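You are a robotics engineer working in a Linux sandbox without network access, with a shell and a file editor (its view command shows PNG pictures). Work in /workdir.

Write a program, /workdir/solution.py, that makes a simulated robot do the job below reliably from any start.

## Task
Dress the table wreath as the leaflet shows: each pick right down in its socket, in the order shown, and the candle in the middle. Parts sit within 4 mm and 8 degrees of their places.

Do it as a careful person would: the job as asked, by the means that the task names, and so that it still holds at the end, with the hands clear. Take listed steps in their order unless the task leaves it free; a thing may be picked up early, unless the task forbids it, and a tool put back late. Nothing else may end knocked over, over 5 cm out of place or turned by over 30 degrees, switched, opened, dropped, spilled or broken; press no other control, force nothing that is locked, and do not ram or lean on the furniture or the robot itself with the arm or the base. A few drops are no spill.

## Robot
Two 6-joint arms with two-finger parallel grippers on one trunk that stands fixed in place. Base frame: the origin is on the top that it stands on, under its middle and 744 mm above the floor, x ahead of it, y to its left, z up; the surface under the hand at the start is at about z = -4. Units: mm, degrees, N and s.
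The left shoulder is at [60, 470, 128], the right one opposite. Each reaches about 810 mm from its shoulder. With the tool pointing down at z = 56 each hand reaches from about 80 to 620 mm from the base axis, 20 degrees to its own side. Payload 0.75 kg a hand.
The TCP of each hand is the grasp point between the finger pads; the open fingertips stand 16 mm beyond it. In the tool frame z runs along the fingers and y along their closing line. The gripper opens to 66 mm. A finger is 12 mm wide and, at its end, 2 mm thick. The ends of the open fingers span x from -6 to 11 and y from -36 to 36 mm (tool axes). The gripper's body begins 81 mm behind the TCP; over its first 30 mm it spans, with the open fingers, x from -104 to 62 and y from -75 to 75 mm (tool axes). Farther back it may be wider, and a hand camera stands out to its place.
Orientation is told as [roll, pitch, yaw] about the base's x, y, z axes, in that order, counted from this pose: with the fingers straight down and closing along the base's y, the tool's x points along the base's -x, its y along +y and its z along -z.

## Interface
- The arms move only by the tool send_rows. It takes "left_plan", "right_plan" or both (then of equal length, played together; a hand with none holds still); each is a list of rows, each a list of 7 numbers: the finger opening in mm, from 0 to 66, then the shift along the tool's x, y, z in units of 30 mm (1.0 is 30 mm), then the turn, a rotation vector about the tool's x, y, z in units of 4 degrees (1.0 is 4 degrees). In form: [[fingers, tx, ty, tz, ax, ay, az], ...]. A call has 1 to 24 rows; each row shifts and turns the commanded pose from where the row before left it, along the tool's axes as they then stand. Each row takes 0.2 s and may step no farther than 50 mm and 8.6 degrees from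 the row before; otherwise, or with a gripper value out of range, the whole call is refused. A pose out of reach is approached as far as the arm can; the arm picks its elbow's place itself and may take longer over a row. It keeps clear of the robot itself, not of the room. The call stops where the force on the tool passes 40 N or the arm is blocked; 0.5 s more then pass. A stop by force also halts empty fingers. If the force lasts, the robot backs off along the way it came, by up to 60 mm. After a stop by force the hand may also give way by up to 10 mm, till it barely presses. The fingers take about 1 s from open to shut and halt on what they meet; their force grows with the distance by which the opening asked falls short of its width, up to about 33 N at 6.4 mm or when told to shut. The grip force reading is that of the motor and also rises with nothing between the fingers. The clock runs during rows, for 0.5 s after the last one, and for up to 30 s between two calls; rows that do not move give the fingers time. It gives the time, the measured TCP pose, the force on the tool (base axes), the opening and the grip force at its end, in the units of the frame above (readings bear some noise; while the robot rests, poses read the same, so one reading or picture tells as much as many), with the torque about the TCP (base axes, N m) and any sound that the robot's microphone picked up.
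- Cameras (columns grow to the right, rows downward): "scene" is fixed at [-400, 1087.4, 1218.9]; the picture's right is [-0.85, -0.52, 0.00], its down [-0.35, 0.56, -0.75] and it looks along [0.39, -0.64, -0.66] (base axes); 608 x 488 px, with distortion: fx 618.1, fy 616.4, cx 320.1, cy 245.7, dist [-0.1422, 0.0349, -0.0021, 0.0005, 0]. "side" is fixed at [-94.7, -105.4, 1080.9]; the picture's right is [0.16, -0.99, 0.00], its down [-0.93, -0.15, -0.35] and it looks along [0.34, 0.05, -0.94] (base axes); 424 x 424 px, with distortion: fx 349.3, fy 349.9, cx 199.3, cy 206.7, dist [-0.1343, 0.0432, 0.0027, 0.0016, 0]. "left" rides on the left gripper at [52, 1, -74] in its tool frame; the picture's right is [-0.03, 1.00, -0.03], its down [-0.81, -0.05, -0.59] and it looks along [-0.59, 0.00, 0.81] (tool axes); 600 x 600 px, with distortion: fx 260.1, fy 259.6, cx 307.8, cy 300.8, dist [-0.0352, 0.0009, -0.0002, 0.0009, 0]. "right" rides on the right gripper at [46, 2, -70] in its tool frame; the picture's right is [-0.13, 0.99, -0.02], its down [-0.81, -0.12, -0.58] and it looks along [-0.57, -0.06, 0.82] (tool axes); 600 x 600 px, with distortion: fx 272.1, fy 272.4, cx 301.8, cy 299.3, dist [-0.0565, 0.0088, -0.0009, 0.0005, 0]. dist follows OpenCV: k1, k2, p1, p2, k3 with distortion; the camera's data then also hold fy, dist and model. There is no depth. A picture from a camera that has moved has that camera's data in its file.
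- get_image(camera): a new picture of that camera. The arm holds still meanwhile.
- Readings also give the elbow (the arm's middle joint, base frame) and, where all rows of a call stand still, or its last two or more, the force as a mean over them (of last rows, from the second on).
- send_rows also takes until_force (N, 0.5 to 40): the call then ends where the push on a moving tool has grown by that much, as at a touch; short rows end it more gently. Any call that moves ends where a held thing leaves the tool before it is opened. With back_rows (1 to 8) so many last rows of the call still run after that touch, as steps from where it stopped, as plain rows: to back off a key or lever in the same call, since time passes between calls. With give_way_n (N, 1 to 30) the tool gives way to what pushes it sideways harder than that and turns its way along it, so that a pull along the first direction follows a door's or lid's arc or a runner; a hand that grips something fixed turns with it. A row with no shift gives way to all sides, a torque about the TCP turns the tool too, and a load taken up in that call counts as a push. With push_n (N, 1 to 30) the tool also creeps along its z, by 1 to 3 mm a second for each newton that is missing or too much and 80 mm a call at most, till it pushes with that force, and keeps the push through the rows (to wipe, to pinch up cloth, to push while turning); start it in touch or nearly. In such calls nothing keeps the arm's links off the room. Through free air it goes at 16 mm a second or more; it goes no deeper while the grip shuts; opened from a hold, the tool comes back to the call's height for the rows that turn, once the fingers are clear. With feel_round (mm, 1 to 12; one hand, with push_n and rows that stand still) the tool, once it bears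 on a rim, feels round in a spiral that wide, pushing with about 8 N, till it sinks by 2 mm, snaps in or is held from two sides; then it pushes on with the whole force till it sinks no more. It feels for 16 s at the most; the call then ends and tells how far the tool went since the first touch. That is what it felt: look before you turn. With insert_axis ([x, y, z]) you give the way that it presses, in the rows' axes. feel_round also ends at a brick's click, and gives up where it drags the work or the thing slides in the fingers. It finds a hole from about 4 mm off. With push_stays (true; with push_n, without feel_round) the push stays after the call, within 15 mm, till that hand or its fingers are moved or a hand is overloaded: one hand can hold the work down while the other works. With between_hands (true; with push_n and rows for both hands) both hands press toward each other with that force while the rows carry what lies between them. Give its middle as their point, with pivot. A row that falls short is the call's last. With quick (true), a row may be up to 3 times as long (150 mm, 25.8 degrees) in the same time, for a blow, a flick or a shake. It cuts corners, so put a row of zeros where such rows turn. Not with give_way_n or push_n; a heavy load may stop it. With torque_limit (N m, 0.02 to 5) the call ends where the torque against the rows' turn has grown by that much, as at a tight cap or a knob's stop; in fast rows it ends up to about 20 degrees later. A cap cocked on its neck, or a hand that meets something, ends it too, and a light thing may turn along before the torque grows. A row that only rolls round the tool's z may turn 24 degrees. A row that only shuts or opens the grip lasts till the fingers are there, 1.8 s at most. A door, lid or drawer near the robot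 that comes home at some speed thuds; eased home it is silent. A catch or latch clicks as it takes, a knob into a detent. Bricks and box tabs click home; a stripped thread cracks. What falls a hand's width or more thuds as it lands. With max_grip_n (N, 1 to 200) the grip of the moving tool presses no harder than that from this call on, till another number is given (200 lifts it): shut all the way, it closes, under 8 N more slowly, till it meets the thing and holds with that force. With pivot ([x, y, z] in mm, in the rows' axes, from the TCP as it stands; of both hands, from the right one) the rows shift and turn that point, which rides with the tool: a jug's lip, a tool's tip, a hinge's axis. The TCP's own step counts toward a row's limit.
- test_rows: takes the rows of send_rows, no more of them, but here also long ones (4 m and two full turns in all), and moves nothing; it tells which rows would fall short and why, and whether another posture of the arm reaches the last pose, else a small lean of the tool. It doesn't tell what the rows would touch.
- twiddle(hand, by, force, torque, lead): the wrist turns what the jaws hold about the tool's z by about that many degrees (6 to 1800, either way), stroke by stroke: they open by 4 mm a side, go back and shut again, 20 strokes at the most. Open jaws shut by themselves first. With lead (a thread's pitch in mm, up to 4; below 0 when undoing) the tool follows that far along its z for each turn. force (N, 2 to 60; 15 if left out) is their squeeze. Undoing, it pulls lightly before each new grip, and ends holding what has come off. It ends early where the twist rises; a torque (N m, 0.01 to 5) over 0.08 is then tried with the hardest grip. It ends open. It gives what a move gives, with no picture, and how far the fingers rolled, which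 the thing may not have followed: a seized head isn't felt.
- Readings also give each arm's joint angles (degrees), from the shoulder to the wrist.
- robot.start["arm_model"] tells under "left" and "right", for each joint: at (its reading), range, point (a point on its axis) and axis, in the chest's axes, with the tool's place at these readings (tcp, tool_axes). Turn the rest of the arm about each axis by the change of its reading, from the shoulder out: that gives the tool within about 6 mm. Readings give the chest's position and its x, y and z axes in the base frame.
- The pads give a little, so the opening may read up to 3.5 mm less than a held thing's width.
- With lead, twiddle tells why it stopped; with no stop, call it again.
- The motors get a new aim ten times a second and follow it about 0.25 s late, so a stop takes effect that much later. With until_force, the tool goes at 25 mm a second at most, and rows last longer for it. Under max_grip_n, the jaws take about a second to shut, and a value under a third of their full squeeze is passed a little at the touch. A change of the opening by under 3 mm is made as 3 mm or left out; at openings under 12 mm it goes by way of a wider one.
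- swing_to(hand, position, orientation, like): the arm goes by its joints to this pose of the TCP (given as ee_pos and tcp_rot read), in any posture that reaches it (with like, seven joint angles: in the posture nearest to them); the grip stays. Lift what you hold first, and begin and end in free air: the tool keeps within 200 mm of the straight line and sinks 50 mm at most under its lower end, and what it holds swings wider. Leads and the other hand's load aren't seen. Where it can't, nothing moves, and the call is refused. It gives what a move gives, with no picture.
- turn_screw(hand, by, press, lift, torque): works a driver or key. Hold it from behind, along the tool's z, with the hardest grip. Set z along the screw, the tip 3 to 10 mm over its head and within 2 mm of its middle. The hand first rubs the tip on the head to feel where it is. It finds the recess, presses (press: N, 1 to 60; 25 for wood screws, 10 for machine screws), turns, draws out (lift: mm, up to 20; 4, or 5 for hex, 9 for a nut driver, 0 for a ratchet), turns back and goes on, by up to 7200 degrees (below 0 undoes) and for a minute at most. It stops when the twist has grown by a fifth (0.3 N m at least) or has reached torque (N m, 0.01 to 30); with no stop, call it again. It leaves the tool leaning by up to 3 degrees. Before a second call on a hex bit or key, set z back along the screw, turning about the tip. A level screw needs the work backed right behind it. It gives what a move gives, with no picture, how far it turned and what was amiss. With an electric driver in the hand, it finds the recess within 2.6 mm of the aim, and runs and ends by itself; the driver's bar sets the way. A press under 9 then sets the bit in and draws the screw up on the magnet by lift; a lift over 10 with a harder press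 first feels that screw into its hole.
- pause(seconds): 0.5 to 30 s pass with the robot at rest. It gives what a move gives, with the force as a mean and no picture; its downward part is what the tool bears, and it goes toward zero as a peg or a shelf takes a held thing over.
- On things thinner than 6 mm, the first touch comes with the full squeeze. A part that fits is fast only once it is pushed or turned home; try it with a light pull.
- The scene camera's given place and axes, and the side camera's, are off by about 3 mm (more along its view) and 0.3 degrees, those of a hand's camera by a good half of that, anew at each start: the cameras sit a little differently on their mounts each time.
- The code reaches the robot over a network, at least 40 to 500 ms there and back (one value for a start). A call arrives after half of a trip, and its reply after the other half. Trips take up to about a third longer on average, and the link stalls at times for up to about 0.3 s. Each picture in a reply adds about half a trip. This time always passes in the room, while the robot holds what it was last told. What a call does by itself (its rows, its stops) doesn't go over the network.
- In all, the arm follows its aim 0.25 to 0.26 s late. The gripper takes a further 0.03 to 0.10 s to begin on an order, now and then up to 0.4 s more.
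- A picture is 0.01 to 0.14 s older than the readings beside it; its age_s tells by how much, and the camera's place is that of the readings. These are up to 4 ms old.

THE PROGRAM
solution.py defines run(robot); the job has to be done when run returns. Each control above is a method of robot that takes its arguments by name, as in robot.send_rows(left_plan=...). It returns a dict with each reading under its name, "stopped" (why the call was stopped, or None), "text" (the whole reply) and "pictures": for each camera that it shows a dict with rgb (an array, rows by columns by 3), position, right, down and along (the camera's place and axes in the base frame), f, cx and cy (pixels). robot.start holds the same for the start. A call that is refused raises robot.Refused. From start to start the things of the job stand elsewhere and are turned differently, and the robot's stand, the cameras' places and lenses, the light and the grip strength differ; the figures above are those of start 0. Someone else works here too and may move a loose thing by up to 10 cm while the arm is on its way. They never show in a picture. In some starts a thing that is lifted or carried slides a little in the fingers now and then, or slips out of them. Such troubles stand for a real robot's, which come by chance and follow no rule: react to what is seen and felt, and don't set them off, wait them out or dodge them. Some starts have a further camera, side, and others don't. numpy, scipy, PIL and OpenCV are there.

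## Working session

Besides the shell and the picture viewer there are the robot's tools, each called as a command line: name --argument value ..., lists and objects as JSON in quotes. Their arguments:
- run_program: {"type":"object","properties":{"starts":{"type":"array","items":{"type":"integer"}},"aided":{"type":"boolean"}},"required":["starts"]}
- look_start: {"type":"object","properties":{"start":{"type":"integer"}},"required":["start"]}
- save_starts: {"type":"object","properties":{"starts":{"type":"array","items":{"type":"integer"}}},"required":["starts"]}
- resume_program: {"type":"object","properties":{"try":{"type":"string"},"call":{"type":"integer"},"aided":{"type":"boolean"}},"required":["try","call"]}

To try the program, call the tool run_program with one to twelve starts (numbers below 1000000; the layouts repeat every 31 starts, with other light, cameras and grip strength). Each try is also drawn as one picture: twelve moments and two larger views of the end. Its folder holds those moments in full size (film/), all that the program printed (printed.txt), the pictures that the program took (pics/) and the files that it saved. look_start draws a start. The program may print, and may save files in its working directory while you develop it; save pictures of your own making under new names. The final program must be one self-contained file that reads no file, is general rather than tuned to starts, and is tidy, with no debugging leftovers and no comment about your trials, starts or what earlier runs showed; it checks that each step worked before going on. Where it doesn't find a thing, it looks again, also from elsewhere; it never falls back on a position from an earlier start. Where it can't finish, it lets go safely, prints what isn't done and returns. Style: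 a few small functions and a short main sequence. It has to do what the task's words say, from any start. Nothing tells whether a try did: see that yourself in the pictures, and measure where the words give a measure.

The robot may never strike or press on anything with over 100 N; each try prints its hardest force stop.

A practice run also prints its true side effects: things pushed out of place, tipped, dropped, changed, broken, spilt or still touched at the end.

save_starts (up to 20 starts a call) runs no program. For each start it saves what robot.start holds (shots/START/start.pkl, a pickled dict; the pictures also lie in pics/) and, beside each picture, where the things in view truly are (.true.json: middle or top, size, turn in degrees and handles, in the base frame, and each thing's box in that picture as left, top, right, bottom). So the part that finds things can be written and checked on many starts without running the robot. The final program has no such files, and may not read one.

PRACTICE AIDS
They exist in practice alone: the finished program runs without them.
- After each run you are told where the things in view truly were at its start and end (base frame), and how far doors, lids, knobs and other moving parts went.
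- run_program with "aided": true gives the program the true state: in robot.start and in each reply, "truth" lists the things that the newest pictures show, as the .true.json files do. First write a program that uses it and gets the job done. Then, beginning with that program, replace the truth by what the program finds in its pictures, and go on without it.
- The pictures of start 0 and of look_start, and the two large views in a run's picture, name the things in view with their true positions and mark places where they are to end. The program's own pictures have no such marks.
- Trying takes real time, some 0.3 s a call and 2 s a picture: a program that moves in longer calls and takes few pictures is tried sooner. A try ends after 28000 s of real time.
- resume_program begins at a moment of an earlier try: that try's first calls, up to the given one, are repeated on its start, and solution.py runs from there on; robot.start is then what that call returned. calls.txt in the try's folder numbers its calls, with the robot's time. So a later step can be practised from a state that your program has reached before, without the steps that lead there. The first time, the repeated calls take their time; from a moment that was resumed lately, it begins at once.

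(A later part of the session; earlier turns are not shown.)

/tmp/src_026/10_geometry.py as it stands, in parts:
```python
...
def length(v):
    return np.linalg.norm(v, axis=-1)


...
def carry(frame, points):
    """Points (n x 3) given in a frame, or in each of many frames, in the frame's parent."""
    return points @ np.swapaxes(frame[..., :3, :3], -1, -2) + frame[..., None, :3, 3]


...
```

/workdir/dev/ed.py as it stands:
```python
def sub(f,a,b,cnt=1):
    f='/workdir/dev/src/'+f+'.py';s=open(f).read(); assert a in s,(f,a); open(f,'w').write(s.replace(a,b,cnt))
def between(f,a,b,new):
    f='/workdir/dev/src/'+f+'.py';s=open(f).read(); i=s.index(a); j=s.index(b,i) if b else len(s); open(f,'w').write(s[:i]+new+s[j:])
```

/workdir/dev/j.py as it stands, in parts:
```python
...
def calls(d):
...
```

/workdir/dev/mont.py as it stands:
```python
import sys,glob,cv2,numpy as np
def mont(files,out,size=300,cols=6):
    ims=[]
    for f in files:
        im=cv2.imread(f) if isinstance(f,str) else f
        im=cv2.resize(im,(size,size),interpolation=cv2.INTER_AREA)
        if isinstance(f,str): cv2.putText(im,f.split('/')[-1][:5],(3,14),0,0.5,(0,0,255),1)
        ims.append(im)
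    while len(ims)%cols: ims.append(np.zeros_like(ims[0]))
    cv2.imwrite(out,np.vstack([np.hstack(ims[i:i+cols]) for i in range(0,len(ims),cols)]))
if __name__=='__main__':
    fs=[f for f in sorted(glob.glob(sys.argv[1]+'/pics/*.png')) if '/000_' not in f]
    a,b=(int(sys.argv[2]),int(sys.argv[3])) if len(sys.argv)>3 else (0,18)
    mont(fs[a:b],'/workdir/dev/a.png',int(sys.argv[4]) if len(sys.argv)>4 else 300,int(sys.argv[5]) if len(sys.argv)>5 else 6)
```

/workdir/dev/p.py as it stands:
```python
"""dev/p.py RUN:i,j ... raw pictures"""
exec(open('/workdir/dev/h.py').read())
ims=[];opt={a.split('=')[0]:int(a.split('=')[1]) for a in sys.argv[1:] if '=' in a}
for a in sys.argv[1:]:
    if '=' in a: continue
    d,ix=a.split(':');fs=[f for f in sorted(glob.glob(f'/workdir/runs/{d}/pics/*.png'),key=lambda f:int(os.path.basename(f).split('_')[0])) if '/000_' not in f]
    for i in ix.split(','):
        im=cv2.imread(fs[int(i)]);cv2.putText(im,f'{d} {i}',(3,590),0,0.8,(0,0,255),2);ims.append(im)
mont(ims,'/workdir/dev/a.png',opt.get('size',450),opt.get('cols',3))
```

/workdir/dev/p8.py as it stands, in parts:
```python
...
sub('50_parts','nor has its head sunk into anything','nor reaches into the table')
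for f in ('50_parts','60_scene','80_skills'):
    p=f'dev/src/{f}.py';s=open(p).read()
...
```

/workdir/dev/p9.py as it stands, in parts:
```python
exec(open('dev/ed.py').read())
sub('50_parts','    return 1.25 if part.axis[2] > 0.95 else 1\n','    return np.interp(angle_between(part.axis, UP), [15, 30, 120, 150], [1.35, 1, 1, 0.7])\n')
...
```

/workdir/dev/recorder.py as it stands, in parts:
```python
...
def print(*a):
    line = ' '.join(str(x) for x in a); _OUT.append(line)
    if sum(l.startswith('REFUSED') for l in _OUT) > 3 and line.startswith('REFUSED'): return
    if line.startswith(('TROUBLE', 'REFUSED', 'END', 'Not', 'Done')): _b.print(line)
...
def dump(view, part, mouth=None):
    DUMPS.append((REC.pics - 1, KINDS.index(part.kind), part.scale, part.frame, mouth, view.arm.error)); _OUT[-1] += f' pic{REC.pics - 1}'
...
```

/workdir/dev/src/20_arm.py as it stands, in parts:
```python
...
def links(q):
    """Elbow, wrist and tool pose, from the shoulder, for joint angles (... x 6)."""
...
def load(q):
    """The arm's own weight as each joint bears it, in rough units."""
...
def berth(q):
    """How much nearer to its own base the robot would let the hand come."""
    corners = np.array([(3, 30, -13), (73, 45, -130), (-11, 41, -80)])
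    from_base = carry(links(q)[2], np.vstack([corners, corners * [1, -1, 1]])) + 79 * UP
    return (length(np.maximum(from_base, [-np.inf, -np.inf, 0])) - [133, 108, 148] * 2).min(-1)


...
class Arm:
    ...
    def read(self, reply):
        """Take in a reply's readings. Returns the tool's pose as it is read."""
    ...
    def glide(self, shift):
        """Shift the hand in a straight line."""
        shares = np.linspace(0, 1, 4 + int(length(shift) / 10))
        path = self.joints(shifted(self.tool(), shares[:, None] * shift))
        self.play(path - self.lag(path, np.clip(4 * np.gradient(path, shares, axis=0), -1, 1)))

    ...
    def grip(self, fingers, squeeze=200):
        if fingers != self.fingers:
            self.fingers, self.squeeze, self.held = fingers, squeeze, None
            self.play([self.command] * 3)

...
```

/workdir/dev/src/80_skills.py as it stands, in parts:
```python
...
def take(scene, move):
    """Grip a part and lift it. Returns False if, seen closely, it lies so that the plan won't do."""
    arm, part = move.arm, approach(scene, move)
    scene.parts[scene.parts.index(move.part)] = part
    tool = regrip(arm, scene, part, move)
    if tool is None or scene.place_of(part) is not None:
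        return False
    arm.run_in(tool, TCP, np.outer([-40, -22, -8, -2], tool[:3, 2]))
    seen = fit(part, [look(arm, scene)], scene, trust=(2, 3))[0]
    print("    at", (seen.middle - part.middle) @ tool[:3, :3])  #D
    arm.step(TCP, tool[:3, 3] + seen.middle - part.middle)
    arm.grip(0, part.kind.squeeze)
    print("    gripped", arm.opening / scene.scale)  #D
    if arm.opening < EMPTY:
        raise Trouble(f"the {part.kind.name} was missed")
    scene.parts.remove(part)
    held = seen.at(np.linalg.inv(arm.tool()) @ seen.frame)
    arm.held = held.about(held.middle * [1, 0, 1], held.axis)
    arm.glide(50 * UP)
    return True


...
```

View /workdir/dev/a.png

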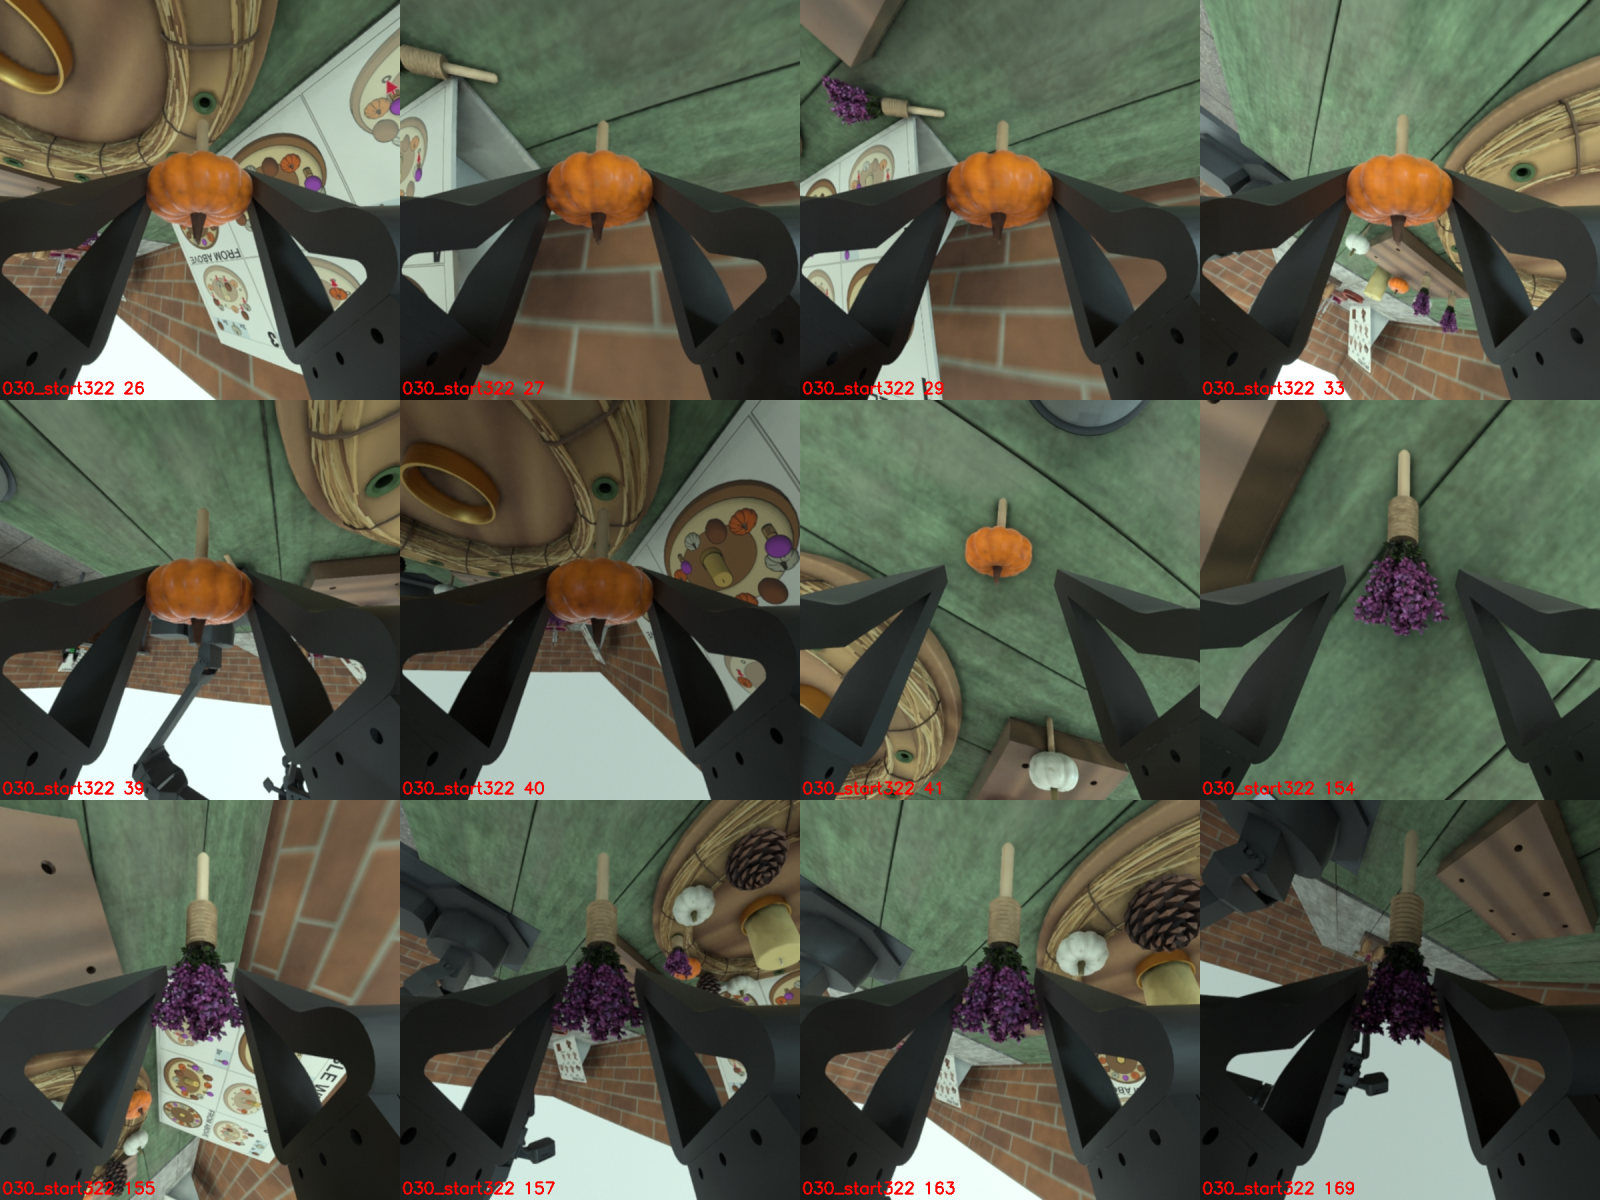

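```bash
cd /workdir && python3 - <<'E'
exec(open('dev/ed.py').read())
sub('80_skills','''    arm.grip(0, part.kind.squeeze)
''','''    pegged = part.kind is not CANDLE and part.axis[2] > 0.9
    arm.grip(0, 6 if pegged else part.kind.squeeze)  # held lightly, a leaning peg doesn't jam in its hole
''')
sub('80_skills','''    arm.glide(50 * UP)
''','''    arm.glide(50 * UP)
    arm.squeeze = part.kind.squeeze
''')
E
sh dev/build.sh; grep -n '#D$' dev/src/20_arm.py dev/src/80_skills.py | cut -c1-220
```

```text
1320 solution.py
dev/src/20_arm.py:81:        self.force = np.array(reply[self.name + "_contact_force"])  #D
dev/src/20_arm.py:169:        GL.append((self.name, free, before, q, self.q, self.command, self.trail.copy()))  #D
dev/src/20_arm.py:173:        print("      step", carry(self.tool(), point)[0] - goal, "" if free else self.force)  #D
dev/src/80_skills.py:28:    print("    close", part.middle - move.part.middle, part.axis, round(plain, 2), check(part, scene))  #D
dev/src/80_skills.py:52:    print("    at", (seen.middle - part.middle) @ tool[:3, :3])  #D
dev/src/80_skills.py:56:    print("    gripped", arm.opening / scene.scale)  #D
dev/src/80_skills.py:89:    note_held(view, now, plain)  #D
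dev/src/80_skills.py:156:        print("      RETRY", round(reached, 1), "view", unit(mouth - view.eye).round(2).tolist()); dump(look(arm, scene), arm.held.at(arm.tool() @ arm.held.frame), mouth)  #D
dev/src/80_skills.py:168:    print("    left", seen.middle - part.middle, seen.axis, round(plain.mean(), 2), check(seen, scene))  #D
```

run_program --starts '[320,322,323]' --aided true

```text
start 320: the program ran to its end; ended at 1418 s after 1049 calls; force stops 0; side effects: none; picture: runs/035_start320/film.png
truly, at the start (base frame, mm): straw wreath middle [247.0, 49.0, 18.0], turned -89.0 degrees; pumpkin pick middle [174.0, -174.0, 29.0], turned -78.0 degrees; pine cone pick middle [19.0, -306.0, 10.0], turned 62.0 degrees; gourd pick middle [318.0, 238.0, 30.0], turned -87.0 degrees; heather pick middle [379.0, -256.0, 6.0], turned 157.0 degrees; pumpkin pick middle [301.0, -267.0, 29.0], turned -127.0 degrees; pine cone pick middle [232.0, -257.0, 37.0], turned -175.0 degrees; gourd pick middle [340.0, 308.0, 30.0], turned 119.0 degrees; heather pick middle [382.0, 215.0, 42.0], turned 172.0 degrees; pumpkin pick middle [406.0, 287.0, 29.0], turned -159.0 degrees; pine cone pick middle [274.0, 329.0, 37.0], turned -148.0 degrees; gourd pick middle [266.0, -443.0, 27.0], turned -94.0 degrees; heather pick middle [243.0, -181.0, 42.0], turned -4.0 degrees; pillar candle middle [103.0, 258.0, 32.0], turned -125.0 degrees; pick holder middle [329.0, 273.0, 7.0], turned -108.0 degrees; pick holder middle [237.0, -220.0, 7.0], turned -98.0 degrees
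truly, at the end (base frame, mm): straw wreath middle [247.0, 49.0, 18.0], turned -89.0 degrees; pumpkin pick middle [249.0, -53.0, 44.0], turned -68.0 degrees; pine cone pick middle [299.0, -38.0, 52.0], turned 41.0 degrees; gourd pick middle [244.0, 151.0, 45.0], turned -91.0 degrees; heather pick middle [198.0, -41.0, 57.0], turned -119.0 degrees; pumpkin pick middle [157.0, 99.0, 44.0], turned -151.0 degrees; pine cone pick middle [144.0, 47.0, 52.0], turned 158.0 degrees; gourd pick middle [336.0, 0.0, 45.0], turned 155.0 degrees; heather pick middle [193.0, 135.0, 57.0], turned 132.0 degrees; pumpkin pick middle [334.0, 102.0, 44.0], turned -43.0 degrees; pine cone pick middle [296.0, 139.0, 52.0], turned 144.0 degrees; gourd pick middle [159.0, -4.0, 45.0], turned 134.0 degrees; heather pick middle [349.0, 52.0, 57.0], turned -25.0 degrees; pillar candle middle [247.0, 50.0, 50.0], turned -82.0 degrees; pick holder middle [328.0, 273.0, 7.0], turned -108.0 degrees; pick holder middle [237.0, -220.0, 7.0], turned -99.0 degrees
Done: the wreath is dressed.

start 322: the program ran to its end; ended at 1014 s after 764 calls; force stops 0; side effects: none; picture: runs/035_start322/film.png
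truly, at the start (base frame, mm): straw wreath middle [393.0, -50.0, 26.0], turned -93.0 degrees; pumpkin pick middle [199.0, 154.0, 35.0], turned -158.0 degrees; pine cone pick middle [185.0, -235.0, 17.0], turned 7.0 degrees; gourd pick middle [468.0, -378.0, 41.0], turned 166.0 degrees; heather pick middle [473.0, -289.0, 55.0], turned 5.0 degrees; pumpkin pick middle [388.0, -373.0, 39.0], turned 73.0 degrees; pine cone pick middle [377.0, 277.0, 48.0], turned 92.0 degrees; gourd pick middle [250.0, -320.0, 37.0], turned -96.0 degrees; heather pick middle [548.0, 179.0, 12.0], turned -36.0 degrees; pumpkin pick middle [397.0, 192.0, 39.0], turned 45.0 degrees; pine cone pick middle [456.0, 295.0, 48.0], turned 110.0 degrees; gourd pick middle [284.0, 182.0, 35.0], turned -91.0 degrees; heather pick middle [395.0, -284.0, 55.0], turned -14.0 degrees; pillar candle middle [368.0, -442.0, 42.0], turned -161.0 degrees; pick holder middle [390.0, -330.0, 14.0], turned -93.0 degrees; pick holder middle [387.0, 235.0, 14.0], turned -77.0 degrees
truly, at the end (base frame, mm): straw wreath middle [393.0, -50.0, 26.0], turned -93.0 degrees; pumpkin pick middle [499.0, 3.0, 56.0], turned 129.0 degrees; pine cone pick middle [446.0, -156.0, 66.0], turned 72.0 degrees; gourd pick middle [492.0, -114.0, 58.0], turned 165.0 degrees; heather pick middle [328.0, -149.0, 72.0], turned -99.0 degrees; pumpkin pick middle [387.0, -167.0, 56.0], turned -18.0 degrees; pine cone pick middle [274.0, -42.0, 66.0], turned -58.0 degrees; gourd pick middle [287.0, -102.0, 58.0], turned -119.0 degrees; heather pick middle [510.0, -58.0, 72.0], turned 22.0 degrees; pumpkin pick middle [294.0, 15.0, 56.0], turned -110.0 degrees; pine cone pick middle [458.0, 51.0, 66.0], turned -175.0 degrees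; gourd pick middle [400.0, 69.0, 58.0], turned -120.0 degrees; heather pick middle [339.0, 57.0, 72.0], turned 46.0 degrees; pillar candle middle [392.0, -50.0, 64.0], turned 17.0 degrees; pick holder middle [390.0, -330.0, 14.0], turned -94.0 degrees; pick holder middle [387.0, 235.0, 14.0], turned -77.0 degrees
Done: the wreath is dressed.

start 323: the program ran to its end; ended at 1856 s after 1180 calls; force stops 0; side effects: none; picture: runs/035_start323/film.png
truly, at the start (base frame, mm): straw wreath middle [271.0, 48.0, 17.0], turned -105.0 degrees; pumpkin pick middle [364.0, -369.0, 24.0], turned -66.0 degrees; pine cone pick middle [157.0, -215.0, 8.0], turned -37.0 degrees; gourd pick middle [308.0, -224.0, 30.0], turned 47.0 degrees; heather pick middle [486.0, -199.0, 4.0], turned -110.0 degrees; pumpkin pick middle [378.0, -228.0, 28.0], turned -40.0 degrees; pine cone pick middle [223.0, 356.0, 36.0], turned 113.0 degrees; gourd pick middle [240.0, -146.0, 30.0], turned 135.0 degrees; heather pick middle [376.0, 349.0, 4.0], turned -172.0 degrees; pumpkin pick middle [242.0, 282.0, 28.0], turned 128.0 degrees; pine cone pick middle [332.0, 444.0, 8.0], turned -108.0 degrees; gourd pick middle [173.0, 265.0, 30.0], turned -160.0 degrees; heather pick middle [313.0, -150.0, 42.0], turned -6.0 degrees; pillar candle middle [63.0, 291.0, 31.0], turned 31.0 degrees; pick holder middle [309.0, -187.0, 6.0], turned -93.0 degrees; pick holder middle [232.0, 319.0, 6.0], turned -76.0 degrees
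truly, at the end (base frame, mm): straw wreath middle [271.0, 48.0, 17.0], turned -105.0 degrees; pumpkin pick middle [245.0, -53.0, 43.0], turned -163.0 degrees; pine cone pick middle [298.0, -52.0, 51.0], turned 85.0 degrees; gourd pick middle [171.0, 21.0, 45.0], turned 30.0 degrees; heather pick middle [372.0, 21.0, 57.0], turned 80.0 degrees; pumpkin pick middle [197.0, 121.0, 43.0], turned -74.0 degrees; pine cone pick middle [171.0, 75.0, 51.0], turned -69.0 degrees; gourd pick middle [345.0, -25.0, 45.0], turned 160.0 degrees; heather pick middle [243.0, 148.0, 57.0], turned -39.0 degrees; pumpkin pick middle [371.0, 76.0, 43.0], turned -6.0 degrees; pine cone pick middle [343.0, 123.0, 51.0], turned 46.0 degrees; gourd pick middle [297.0, 149.0, 45.0], turned -177.0 degrees; heather pick middle [199.0, -26.0, 57.0], turned 175.0 degrees; pillar candle middle [271.0, 49.0, 50.0], turned -124.0 degrees; pick holder middle [232.0, 320.0, 6.0], turned -76.0 degrees; pick holder middle [309.0, -187.0, 6.0], turned -92.0 degrees
Done: the wreath is dressed.
```

```bash
cd /workdir && for s in 320 322 323; do echo == $s; grep -n -E "RETRY|Trouble|TROUBLE|REFUSED|^wall" runs/035_start$s/out.txt | cut -c1-200; done
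```

```text
== 320
34:      RETRY 2.3 view [0.65, 0.04, -0.76] pic27
110:      RETRY 3.0 view [0.64, -0.09, -0.76] pic44
248:      RETRY 3.0 view [0.61, 0.2, -0.76] pic75
352:Trouble: the pine cone is not where it was.
385:      RETRY 2.2 view [0.82, 0.11, -0.56] pic127
407:      RETRY 19.5 view [0.82, 0.08, -0.57] pic131
427:      RETRY 18.9 view [0.82, 0.07, -0.57] pic135
442:      RETRY 0.2 view [0.82, 0.15, -0.56] pic138
462:      RETRY 18.2 view [0.83, 0.09, -0.56] pic142
541:      RETRY 4.2 view [-0.47, -0.3, -0.83] pic159
587:      RETRY 2.1 view [-0.56, 0.5, -0.66] pic169
616:wall 1334 cpu 166
== 322
243:      RETRY 0.3 view [-0.22, -0.52, -0.83] pic76
442:wall 964 cpu 115
== 323
63:      RETRY 5.3 view [0.3, 0.56, -0.77] pic34
79:      RETRY 5.4 view [0.32, 0.54, -0.78] pic37
96:      RETRY 2.7 view [0.32, 0.52, -0.79] pic40
308:Trouble: a move was refused (it found no way there; nothing moved).
320:Trouble: a move was refused (it found no way there; nothing moved).
351:      RETRY 1.4 view [0.82, 0.14, -0.56] pic140
378:Trouble: a move was refused (it found no way there; nothing moved).
390:Trouble: a move was refused (it found no way there; nothing moved).
421:      RETRY 1.9 view [0.79, -0.2, -0.58] pic198
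543:wall 1597 cpu 198
```

```bash
cd /workdir && sed -n '300,322p;372,392p' runs/035_start323/out.txt | cut -c1-170; python3 - <<'E'
import pickle,numpy as np
L=pickle.load(open('/workdir/runs/035_start323/log.pkl','rb'))
for k,(n,kw,o) in enumerate(L):
    if isinstance(o,str):
        h=kw['hand'];p=L[k-1][2]
        print(k,n,h,np.round(kw['position']),np.round(kw['orientation']),np.round(kw['like']),'| prev',L[k-1][0],p[h+'_ee_pos'],p[h+'_tcp_rot'],p[h+'_joint angles'])
E
```

```text
      step [-0.2 -0.3  0.7] [ 0.9 -2.7  3.7]
      held [ 1.4  0.1 -0.7] [29.  -1.9 44.5] moved [-0.   0.2  0.5] 0.7 pic85
    left [ 1.5  0.4 -0.8] [0. 0. 1.] 0.79 truth [-1.1  0.6  0.4] tilt 3 mine 1
  costs [[8.8, 9.4], [13.4, 13.7]]
MOVE pine cone right -> 1 lean 54 cost 9 call 494
    close [ 0.1 -1.2 -0.2] [-0.5 -0.8  0.2] 0.78 truth [ 1.8  0.8 -0.1] tilt 76 mine 77
      step [-0.8  0.6  0.8] 
      step [0.7 1.7 1.5] 
Trouble: a move was refused (it found no way there; nothing moved).
  white [0.1 0.1 0.5]
  found pumpkin [([249.0, -52.0, 53.0], 3, 0.79), ([199.0, 121.0, 52.0], 2, 0.85), ([373.0, 79.0, 53.0], 1, 0.82)]
  found candle [([274.0, 50.0, 48.0], 0, 0.7)]
  found gourd [([349.0, -23.0, 53.0], 1, 0.81), ([298.0, 150.0, 53.0], 1, 0.81), ([174.0, 20.0, 53.0], 1, 0.73)]
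  found pine cone [([157.0, -227.0, 10.0], 78, 0.78), ([318.0, 449.0, 10.0], 77, 0.73), ([174.0, 75.0, 63.0], 3, 0.65)]
  found heather [([467.0, -188.0, 11.0], 77, 0.79), ([371.0, 377.0, 7.0], 81, 0.69), ([322.0, -152.0, 67.0], 6, 0.66)]
  costs [[14.9, 15.8], [13.8, 14.1]]
MOVE pine cone left -> 5 lean 54 cost 14 call 583
    close [-1.2  0.8  0.7] [-0.9  0.2  0.2] 0.72 truth [-4.4  0.3 -0.8] tilt 76 mine 77
      step [0.3 0.6 1.1] 
      step [0.6 0.3 0.7] 
Trouble: a move was refused (it found no way there; nothing moved).
  white [0.1 0.1 0.5]
  found pumpkin [([199.0, 121.0, 53.0], 1, 0.82), ([373.0, 79.0, 53.0], 2, 0.83), ([249.0, -52.0, 53.0], 2, 0.8)]
    left [-0.1  0.3 -0. ] [ 0. -0.  1.] 0.53 truth [-2.   0.4 -0.3] tilt 0 mine 0
  costs [[18.0]]
MOVE pine cone left -> 5 lean 54 cost 18 call 734
      route 44 2.0 17.3
    close [-0.5  0.8  0.2] [-0.9  0.2  0.2] 0.72 truth [-4.9  0.4 -0.8] tilt 76 mine 78
      step [0.6 0.3 1.6] 
Trouble: a move was refused (it found no way there; nothing moved).
  white [0.1 0.1 0.5]
  found pumpkin [([373.0, 79.0, 53.0], 1, 0.82), ([199.0, 121.0, 52.0], 1, 0.83), ([249.0, -52.0, 53.0], 3, 0.79)]
  found candle [([274.0, 50.0, 47.0], 0, 0.7)]
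  found gourd [([298.0, 150.0, 53.0], 2, 0.83), ([349.0, -23.0, 53.0], 1, 0.8), ([174.0, 20.0, 53.0], 2, 0.75)]
  found pine cone [([318.0, 448.0, 11.0], 78, 0.71), ([174.0, 75.0, 63.0], 6, 0.65), ([303.0, -51.0, 64.0], 13, 0.75)]
  found heather [([467.0, -188.0, 11.0], 77, 0.79), ([371.0, 377.0, 9.0], 79, 0.69), ([321.0, -152.0, 67.0], 6, 0.66)]
  costs [[32.5]]
MOVE pine cone left -> 5 lean 54 cost 32 call 822
    close [-1.2  0.9 -0. ] [-0.9  0.2  0.2] 0.73 truth [-4.6  0.3 -0.7] tilt 76 mine 77
      step [1.  0.3 1.3] 
      step [-0.1 -0.6  1. ] 
Trouble: a move was refused (it found no way there; nothing moved).
  white [0.1 0.1 0.5]
  found pumpkin [([199.0, 121.0, 53.0], 1, 0.84), ([373.0, 79.0, 53.0], 1, 0.82), ([249.0, -52.0, 53.0], 2, 0.8)]
507 swing_to right [ 158. -249.   17.] [   2.   20. -128.] [  74.  -14.    0.  153.  -23.   24. -138.] | prev swing_to [153.4, -250.0, 31.9] [2.1, 19.9, -128.4] [75.2, -17.8, 0.0, 152.8, -20.5, 29.0, -139.5]
594 swing_to left [311. 450.  20.] [  9.  23. 172.] [ -7. -13.   0. 153.  37.  24. 131.] | prev swing_to [307.7, 455.2, 35.3] [8.7, 22.7, 171.7] [-8.4, -17.0, 0.0, 152.8, 32.2, 28.6, 135.1]
746 swing_to left [307. 452.  34.] [  4.  24. 169.] [ -4. -18.   0. 155.  26.  23. 142.] | prev swing_to [301.9, 456.0, 53.3] [3.5, 24.2, 167.9] [-5.3, -23.7, 0.0, 153.4, 21.4, 29.7, 145.1]
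833 swing_to left [313. 446.  22.] [ -1.  23. 166.] [  3. -15.   0. 154.  11.  18. 158.] | prev swing_to [308.6, 448.6, 37.9] [-1.2, 23.5, 165.7] [1.9, -19.5, 0.0, 153.9, 9.9, 22.7, 159.4]
```

```bash
cd /workdir && sed -n '46,112p' runs/035_start323/out.txt | cut -c1-150; sed -n '386,408p' runs/035_start320/out.txt | cut -c1-150
```

```text
      step [ 0.2 -0.6 -0.1] 
    gripped 40.33372382824941
      held [0.2 0.3 1.6] [21.   1.8 38.8] moved [-4.1  2.3  3.7] 0.8 pic32
      step [-0.7  0.6 -1.4] 
      step [-0.  -0.2 -0.8] 
      step [ 0.6 -0.2 -0.6] 
      follow [5 6 7 8] [-0.8 -0.3  0. ] 0.1 [0.5 0.2 0.  0. ]
      held [0.1 0.3 1.5] [20.9  1.9 38.7] moved [-0.1  0.  -0. ] 0.64 pic33
      step [-0.9 -0.1 -0. ] 
      step [-0.3  0.4 -0.3] 
      step [-0.2 -0.3 -0. ] 
      step [ 0.3 -0.2 -0.1] 
      step [0.2 0.5 0.7] [1.1 3.6 3.3]
      step [ 0.1 -0.1  0.7] [-0.3  0.9  3.6]
      step [1.  0.4 1.7] [0.8 3.2 4.6]
      step [0.8 1.2 3.3] [1.7 3.1 4.5]
      step [-0.4 -0.6  0.7] [ -2.7 -11.6  -0.6]
      RETRY 5.3 view [0.3, 0.56, -0.77] pic34
      held [-0.2  0.2  2.6] [19.6  1.5 40.3] moved [-1.4 -0.3  1.6] 0.81 pic35
      step [ 0.3  0.2 -0.5] 
      step [-0.4  0.1 -0.5] 
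      step [0.3 0.2 0. ] 
      follow [4 5 6 7 8] [-0.  0.  0.] 0.1 [0.8 0.3 0.7 0.4 0.1]
      held [-0.2  0.3  2.4] [18.7  1.7 40.6] moved [-0.9  0.1  0.2] 0.65 pic36
      step [-0.2  0.   0.7] 
      step [-0.7 -0.7 -0.3] 
      step [ 0.5 -0.8 -0.9] 
      step [-0.2  0.2 -1. ] 
      step [0.  0.7 0.6] [1.3 4.5 3. ]
      step [-0.3  1.1  1.3] [0.3 3.7 3. ]
      step [1.3 1.1 1.5] [1.1 4.4 3.8]
      step [1.5 1.4 3.2] [1.1 3.8 3.8]
      step [-0.4 -0.5 -0.7] [ -2.4 -13.2  -0.8]
      RETRY 5.4 view [0.32, 0.54, -0.78] pic37
      held [-0.2  0.3  2.5] [18.5  1.6 40.7] moved [-1.   0.   0.4] 0.82 pic38
      step [-0.1  0.7  0.1] 
      step [0.5 0.4 0.2] 
      step [-0.7 -0.5 -0.3] 
      follow [4 5 8] [-0.1  0.1  0. ] 0.03 [0.8 0.5 0. ]
      held [-0.1  0.2  2.1] [17.7  1.6 40.8] moved [-0.9  0.1  0.1] 0.64 pic39
      step [ 0.1 -0.   0.3] 
      step [ 0.1  0.6 -1.1] 
      step [ 0.6 -0.1  0.1] 
      step [ 0.4 -1.2 -0.9] 
      step [-0.  -0.8 -0. ] 
      step [-0.6  0.2 -0.1] 
      step [-0.4 -0.  -0.6] [0.7 4.9 2.5]
      step [-0.1  0.7  0.6] [1.2 5.7 5.3]
      step [1.3 2.9 3. ] [2.3 9.  9.1]
      step [ 0.1 -0.  -0.4] [ -2.8 -13.   -1.8]
      RETRY 2.7 view [0.32, 0.52, -0.79] pic40
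      held [-0.6  0.3  2.1] [21.   2.  38.8] moved [ 2.5  0.4 -1.9] 0.78 pic41
      step [-0.7  0.3 -0.6] 
      step [-0.   0.5 -0.3] 
      step [ 0.1 -0.7  0.1] 
      follow [5 6 7 8] [-0.2  0.1  0. ] -0.13 [0.7 0.4 0.1 0.1]
      held [-0.5  0.2  2. ] [20.8  1.9 38.8] moved [-0.2 -0.1  0. ] 0.68 pic42
      step [ 0.7 -0.7  0.7] 
      step [0.5 1.8 3.8] 
      step [-0.9 -1.  -4.6] 
      step [-0.5 -0.1 -1. ] 
      step [-0.4 -0.1  0.1] 
      step [ 0.3 -0.5  0.2] [ -3.3 -11.   -0.6]
      step [-0.   0.8  1.3] [-2.6 -9.2 -0.5]
      step [0.5 0.6 0.3] [0.4 6.  2.1]
      step [ 0.3  0.1 -0.5] [1.2 7.1 2.5]
      step [ 0.  -0.4 -1.1] [2.2 7.  3.1]
      held [0.2 0.1 4.5] [44.7  0.6 31. ] moved [ 0.1  0.2 -0. ] 0.77 pic128
      step [-0.2  0.1 -0.8] 
      step [ 0.5 -0.3  0.1] 
      step [-0.1  0.2 -0. ] 
      follow [3] [-0.6 -0.3  0. ] 0.0 [0.]
      held [0.7 0.1 4.7] [44.5  0.4 32.2] moved [-0.1 -0.1  1.3] 0.61 pic129
      step [-0.6  0.4 -0.1] 
      step [ 0.6 -0.3 -0.1] 
      step [-0.3 -0.3 -0.2] 
      step [0.  0.6 0.7] 
      step [ 0.4 -0.7 -0.8] 
      step [-0.4  0.2 -0.2] 
      step [-0.4  0.3  0.1] [-1.3 -6.6  1.6]
      step [ 0.5 -0.4  0.4] [-0.4  1.4  3.1]
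      step [-0.3 -0.2 -0.6] [-1.4 -6.8  1. ]
      step [-0.1  0.3  0.3] [-1.7 -7.2  1.5]
      step [0.2 0.  0.6] [-0.9  2.2  2.2]
      step [-0.1 -0.  -0.2] [-0.5 -7.5  2.2]
      step [0.2 0.3 0.2] [-0.8 -8.5  1.5]
      step [ 0.4 -0.2 -0.2] [0.7 1.4 1.8]
      held [ 0.1 -0.   4.4] [44.5  1.  31. ] moved [-0.1  0.5  0.1] 0.1 pic130
      RETRY 19.5 view [0.82, 0.08, -0.57] pic131
      held [0.2 0.  5.5] [44.2  0.1 32.7] moved [-0.4 -0.4  1.8] 0.68 pic132
```

```bash
cd /workdir && python3 - <<'E'
for a,b in ((160,370),(1240,1465)):
    s=''
    for l in open('runs/030_start322/calls.txt'):
        p=l.split()
        if a<float(p[1])<b: s+={'send_rows':'R','swing_to':'s','get_image':' | '}[p[3]]
    print(s)
E
cat > dev/t36.py <<'E'
exec(open('/workdir/dev/h.py').read())
A=[];Rf=[]
for f in sorted(glob.glob('/workdir/runs/0[123]*/log.pkl')):
    try: L=pickle.load(open(f,'rb'))
    except Exception: continue
    for k,(n,kw,o) in enumerate(L):
        if n=='swing_to' and 'like' in kw and kw['like'] is not None:
            s=1 if kw['hand']=='left' else -1
            q=np.delete(kw['like'],2)*[-s,1,1,-s,1,-s]
            if isinstance(o,str): Rf.append((f[14:27],q))
            elif L[k-1][0]=='swing_to': A.append(q)
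A=np.array(A);print(len(A),len(Rf))
pickle.dump((A,Rf),open('/workdir/dev/ref.pkl','wb'))
def dist(q,c):
    c=np.array([c],float);fb=carry(links(q)[2],np.vstack([c,c*[1,-1,1]]))+79*UP
    return length(np.maximum(fb,[-np.inf,-np.inf,0])).min(-1)
seen=set()
for f,q in Rf:
    key=(f,tuple(np.round(q/5)))
    if key in seen: continue
    seen.add(key);print(f,np.round(q),berth(q).round(1),dist(q,(-104,25,-130)).round(1))
print(np.sort(dist(A,(-104,25,-130)))[:30].round(1))
E
python3 dev/t36.py | tail -32
```

```text
ssss | sssssssssRRRs | RRsssss | ssssssssRRs | Rsssss | sssssssssssRRRs | Rsssss | sssssssssRRs | Rsssss | ssssssssssRRRs | RRsssss | sssssssssssRRs | Rsssss | sssssssssRRs | Rsssss | sssssssssssRRR
Rs | Rsssss | ssssssRRRs | RRsssss | sssssssssRRs | Rsssss | sssssssssRRs | Rsssss | sssssssssssRRs | Rsssss | sssssssssssRRs | Rsssss | sssssssssssRRs | Rsssss | sssssssssssRRs | Rsssss | sssssssssRRRRsss
18088 23
014_start20/l [-44. -19. 145. -20.  80. 144.] -10.2 233.0
014_start7/lo [-102.   -8.  147.   23.   68. -146.] -4.2 205.4
014_start7/lo [-103.   -8.  147.   23.   68. -147.] -4.4 204.3
014_start7/lo [-101.   -9.  147.   22.   67. -145.] -4.3 204.8
023_start192/ [  27.   -3.  138.    8.   82. -163.] 6.3 222.0
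023_start205/ [-119.   -0.  137.   16.   88. -165.] 3.0 237.0
023_start210/ [-64.  -1. 140. -16.  83. 165.] -8.9 219.3
023_start210/ [-116.    1.  138.   17.   88. -163.] -5.1 236.6
023_start210/ [-106.   -6.  140.   11.   83. -165.] -2.0 222.3
023_start210/ [-59.   2. 140. -20.  85. 164.] -10.6 224.6
023_start210/ [-90.  -5. 141.   1.  80.  12.] -1.6 289.8
027_start202/ [-71.  22. 114. -60.  55. 141.] 211.7 383.0
035_start323/ [  74.  -14.  153.  -23.   24. -138.] 54.5 115.5
035_start323/ [   7.  -13.  153.  -37.   24. -131.] 65.6 117.9
035_start323/ [   4.  -18.  155.  -26.   23. -142.] 61.4 115.9
035_start323/ [  -3.  -15.  154.  -11.   18. -158.] 65.6 116.4
[118.6 119.6 121.1 121.7 123.9 127.2 131.8 132.9 133.  133.2 135.2 136.1 137.3 139.  139.4 141.7 142.  143.7 143.8 145.4 145.4 145.8 146.4 146.8 147.3 147.3 148.2 148.3 149.7 151.7]
```

```bash
cd /workdir && python3 - <<'E'
import glob,re,collections
C=collections.Counter()
for f in sorted(glob.glob('runs/02[4-9]*/out.txt')+glob.glob('runs/03*/out.txt')):
    for blk in open(f).read().split('MOVE ')[1:]:
        if 'follow' not in blk: continue
        r=re.findall(r'RETRY (\S+)',blk);C[len(r)]+=1
        if len(r)>=2: print(f[5:17],blk.split('\n')[0][:40],r,'left' if '    left' in blk else '', re.findall('Trouble.*',blk))
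print(sorted(C.items()))
E
sed -n '122,160p' dev/src/80_skills.py
```

```text
025_start209 gourd left -> 2 lean 33 cost 6 call 821 ['5.1', '2.8'] left []
025_start212 heather left -> 11 lean 39 cost 3 call 6 ['-2.6', '2.2'] left []
025_start215 heather left -> 11 lean 46 cost 5 call 7 ['5.1', '3.7', '3.3'] left []
025_start216 pumpkin left -> 4 lean 33 cost 4 call 75 ['5.3', '4.8'] left []
025_start236 pumpkin right -> 8 lean 33 cost 2 call 1 ['5.9', '3.3'] left []
026_start214 candle right -> 12 lean 33 cost 3 call 5 ['2.8', '1.1', '-14.3', '4.3', '-1.5'] left []
027_start200 pumpkin left -> 4 lean 33 cost 2 call 17 ['6.9', '3.7'] left []
027_start202 pumpkin left -> 8 lean 33 cost 4 call 26 ['0.9', '1.8'] left []
027_start212 heather left -> 3 lean 46 cost 6 call 11 ['0.1', '2.5', '3.3'] left []
027_start216 gourd left -> 2 lean 33 cost 5 call 644 ['8.5', '2.7'] left []
027_start216 pine cone left -> 5 lean 33 cost 3 call  ['1.5', '1.1', '1.4', '0.3', '-0.9'] left []
035_start320 pine cone right -> 1 lean 62 cost 12 cal ['2.2', '19.5', '18.9', '0.2', '18.2'] left []
035_start323 pumpkin right -> 8 lean 33 cost 3 call 1 ['5.3', '5.4', '2.7'] left []
[(0, 185), (1, 51), (2, 7), (3, 3), (5, 3)]
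    return tools[cost.argmin()]


def lower(arm, point, goal, depths):
    """Take a point on the hand down past a goal by these steps, until it is held up. Returns the depth reached."""
    for depth in depths:
        off = arm.step(point, goal - depth * UP, free=False)
        if off[2] > 2.5:
            arm.step(point, goal - depth * UP + off, free=False)  # stop pressing
            break
    return depth - off[2]


def insert(arm, scene, place):
    """Put the foot of the held part into its socket or the cup. Where it lands on the rim, look and aim again."""
    low = 0  # how much lower than it looked the rim was felt to be
    for attempt, doubt in enumerate(np.linspace(0.3, 0.1, 8)):
        inspect(arm, scene, arm.joints(leaving_pose(arm, scene, release_frames(scene, [place]))))
        goal = release_frames(scene, [place])
        tool, depth = leaving_pose(arm, scene, goal), scene.wreath.mouths[place, 2] - goal[0, 2, 3]
        travel(arm, arm.joints(shifted(tool, (depth + 36) * UP)), scene)
        arm.run_in(tool, arm.held.foot, np.outer(depth + np.array([28, 22, 17]), UP))
        view = look(arm, scene)
        scene.wreath = follow(scene.wreath, view, 15)
        if has_slid(view, scene, doubt):
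            continue
        mouth = scene.wreath.mouths[place]
        mouth = mouth + (mouth - view.eye) * low / (view.eye - mouth)[2] + 0.3 * attempt * level(137.0 * attempt)
        for height in (13, 9.5, 6.5, 4.5, 3.5, 2.5):
            if length(arm.step(arm.held.foot, mouth + height * UP)[:2]) < 0.5 and height < 5:
                break
        reached = lower(arm, arm.held.foot, mouth, np.linspace(0, depth, 8))
        if reached > 8 and not has_slid(look(arm, scene), scene, doubt):
            return
        print("      RETRY", round(reached, 1), "view", unit(mouth - view.eye).round(2).tolist()); dump(look(arm, scene), arm.held.at(arm.tool() @ arm.held.frame), mouth)  #D
        if reached < 5:
            low = np.clip(low + reached - 0.5, -4, 4)
        arm.glide((reached + 30) * UP)
    raise Trouble(f"the {arm.held.kind.name} does not go in")
```

```bash
cd /workdir && python3 - <<'E'
exec(open('dev/ed.py').read())
sub('20_arm','(73, 45, -130), (-11, 41, -80)])','(73, 45, -130), (-11, 41, -80), (-104, 25, -130)])')
sub('20_arm','[133, 108, 148] * 2','[133, 108, 148, 119] * 2')
E
awk '$2>1052 && $2<1090' runs/030_start318/calls.txt | awk '{printf "%s:%s:%s ", $1,$2,substr($4,1,4)}'; echo; python3 dev/p.py 030_start318:112,113,114 size=420 cols=3; grep -B4 -h -E "left the (tool|hand)" runs/02[3-5]*/out.txt | grep -E "gripped|held|left the" | cut -c1-130 | tail -30; echo; python3 - <<'E'
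import glob,re,collections
G=[]
for f in sorted(glob.glob('/workdir/runs/02[0-5]*/out.txt')+glob.glob('/workdir/runs/03*/out.txt')):
    for blk in open(f).read().split('MOVE ')[1:]:
        g=re.findall(r'gripped (\S+)',blk)
        if g and blk.startswith('heather'): G.append((round(float(g[0]),1),'X' if 'left the' in blk else ''))
        elif 'left the' in blk: print(f,blk[:30])
print(' '.join(f'{g}{x}' for g,x in sorted(G)))
E
```

```text
669:1053.5:send 670:1054.5:swin 671:1054.9:get_ 672:1056.9:swin 673:1058.0:swin 674:1059.1:swin 675:1060.2:swin 676:1061.2:swin 677:1061.6:get_ 678:1063.0:swin 679:1065.8:send 680:1069.4:send 681:1071.1:send 682:1073.3:send 683:1078.8:send 684:1079.8:swin 685:1081.9:send 686:1085.5:send 687:1086.6:swin 688:1086.9:get_ 
TROUBLE 1433 stopped (left hand): the held thing left the tool; the commanded pose is now the measured one
Trouble: stopped (left hand): the held thing left the tool; the commanded pose is now the measured one.

/workdir/runs/023_start210/out.txt heather left -> None lean 98 c
24.8 32.5 33.0 33.1 33.1 33.1 33.2 33.2 33.3 33.3 33.3 33.3 33.3 33.4 33.4 33.4 33.4 33.4 33.4 33.5 33.5 33.5 33.5 33.5 33.5 33.5 33.5 33.5 33.5 33.6 33.6 33.6 33.6 33.6 33.7 33.7 33.7 33.7 33.7 33.7 33.7 33.7 33.8 33.8 33.8 33.8 33.8 33.8 33.9 33.9 33.9 33.9 33.9 33.9 33.9 34.0 34.0 34.0 34.0 34.1 34.1 34.1 34.1 34.1 34.1 34.1 34.2 34.2 34.2 34.2 34.2 34.2 34.2X 34.3 34.3 34.3 34.3 34.4 34.4 34.4 34.4 34.5 34.5 34.5 34.6 34.6 34.6 34.7 34.7 34.8 34.8 34.9 35.0 35.0 35.4 35.4 36.0 36.1 36.6 36.6 36.7 37.1X 37.3 37.4 37.7 37.7 37.7 37.8 38.1 39.9
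```

View /workdir/dev/a.png

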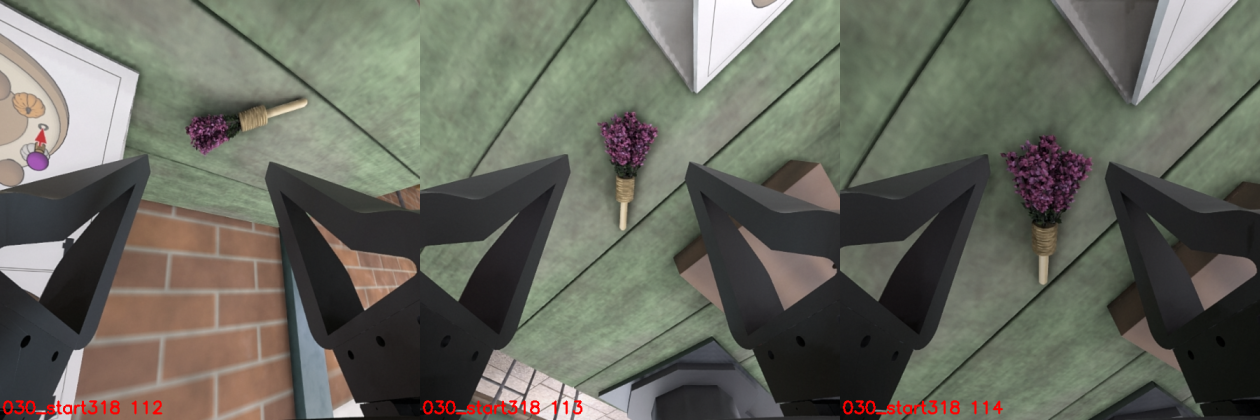

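```bash
cd /workdir && cat > solution.py <<'E'
import numpy as np
from scipy.spatial.transform import Rotation
def show(robot, o, tag):
    p = robot.get_image(camera='left')
    s = [f"{t['centre']} yaw {t.get('yaw')} tilt {t.get('tilt')}" for t in p.get('truth', []) if 'heather' in t['name'] and t['centre'][1] > 200]
    print(tag, o.get('left_ee_pos'), o.get('left_opening'), o.get('left_finger_force'), o.get('stopped'), *s)
def run(robot):
    o = robot.start; show(robot, o, 'shut'); print(o['left_tcp_rot'])
    R = Rotation.from_euler('xyz', o['left_tcp_rot'], degrees=True).as_matrix() @ np.diag([-1., 1, -1])
    for k in range(5):
        o = robot.send_rows(left_plan=[[0, *(R.T @ [0, 0, 6] / 30), 0, 0, 0]] * 2, max_grip_n=14); show(robot, o, k)
E
```

```text
(no output)
```

resume_program --try "030_start318" --call 679 --aided true

```text
start 318: the program ran to its end; ended at 1076 s after 11 calls; force stops 0; side effects: none; picture: runs/036_start318/film.png
truly, at the start (base frame, mm): straw wreath middle [252.0, -1.0, 20.0], turned -100.0 degrees; pumpkin pick middle [33.0, 295.0, 28.0], turned -65.0 degrees; pine cone pick middle [216.0, 206.0, 41.0], turned -83.0 degrees; gourd pick middle [186.0, -309.0, 34.0], turned 106.0 degrees; heather pick middle [386.0, -216.0, 22.0], turned -60.0 degrees; pumpkin pick middle [285.0, 298.0, 32.0], turned 96.0 degrees; pine cone pick middle [207.0, 289.0, 41.0], turned 147.0 degrees; gourd pick middle [2.0, -164.0, 30.0], turned -143.0 degrees; heather pick middle [408.0, 315.0, 6.0], turned 44.0 degrees; pumpkin pick middle [422.0, -337.0, 28.0], turned 159.0 degrees; pine cone pick middle [138.0, 198.0, 41.0], turned 55.0 degrees; gourd pick middle [264.0, -300.0, 34.0], turned 176.0 degrees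; heather pick middle [257.0, -220.0, 48.0], turned -13.0 degrees; pillar candle middle [306.0, -475.0, 36.0], turned 157.0 degrees; leaflet middle [540.0, 11.0, 137.0], turned -87.0 degrees; pick holder middle [259.0, -259.0, 8.0], turned -84.0 degrees
truly, at the end (base frame, mm): straw wreath middle [252.0, -1.0, 20.0], turned -100.0 degrees; pumpkin pick middle [360.0, 38.0, 49.0], turned 56.0 degrees; pine cone pick middle [327.0, 87.0, 58.0], turned 55.0 degrees; gourd pick middle [339.0, -76.0, 51.0], turned -39.0 degrees; heather pick middle [213.0, 108.0, 64.0], turned -165.0 degrees; pumpkin pick middle [165.0, 74.0, 49.0], turned 115.0 degrees; pine cone pick middle [140.0, 18.0, 58.0], turned 172.0 degrees; gourd pick middle [144.0, -40.0, 51.0], turned 140.0 degrees; heather pick middle [380.0, 312.0, 7.0], turned 54.0 degrees; pumpkin pick middle [232.0, -114.0, 49.0], turned 58.0 degrees; pine cone pick middle [291.0, -109.0, 58.0], turned -156.0 degrees; gourd pick middle [273.0, 112.0, 51.0], turned 73.0 degrees; heather pick middle [365.0, -21.0, 64.0], turned -41.0 degrees; pillar candle middle [252.0, -1.0, 57.0], turned 179.0 degrees; pick holder middle [211.0, 249.0, 8.0], turned -84.0 degrees; leaflet middle [540.0, 11.0, 137.0], turned -87.0 degrees
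shut [429.4, 301.2, 24.3] 39.8 12.3 None [406.0, 315.0, 6.0] yaw 43.0 tilt 79
[8.0, 22.8, 144.9]
0 [425.7, 302.7, 24.5] 39.5 11.9 None [402.0, 317.0, 6.0] yaw 44.0 tilt 79
1 [422.9, 304.0, 32.2] 39.5 11.8 None [399.0, 318.0, 14.0] yaw 44.0 tilt 79
2 [422.5, 304.1, 43.4] 39.5 12.0 None [399.0, 319.0, 26.0] yaw 44.0 tilt 79
3 [423.9, 303.2, 55.0] 40.5 0.2 None [380.0, 312.0, 7.0] yaw 54.0 tilt 78
4 [424.7, 304.7, 57.4] 0.0 26.3 stopped in row 1 (left hand): the held thing left the tool; the commanded pose is now the measured one [380.0, 312.0, 7.0] yaw 54.0 tilt 78
```

```bash
cd /workdir && python3 dev/p.py 036_start318:0,1,2,3,4,5 size=420 cols=3
```

```text
(no output)
```

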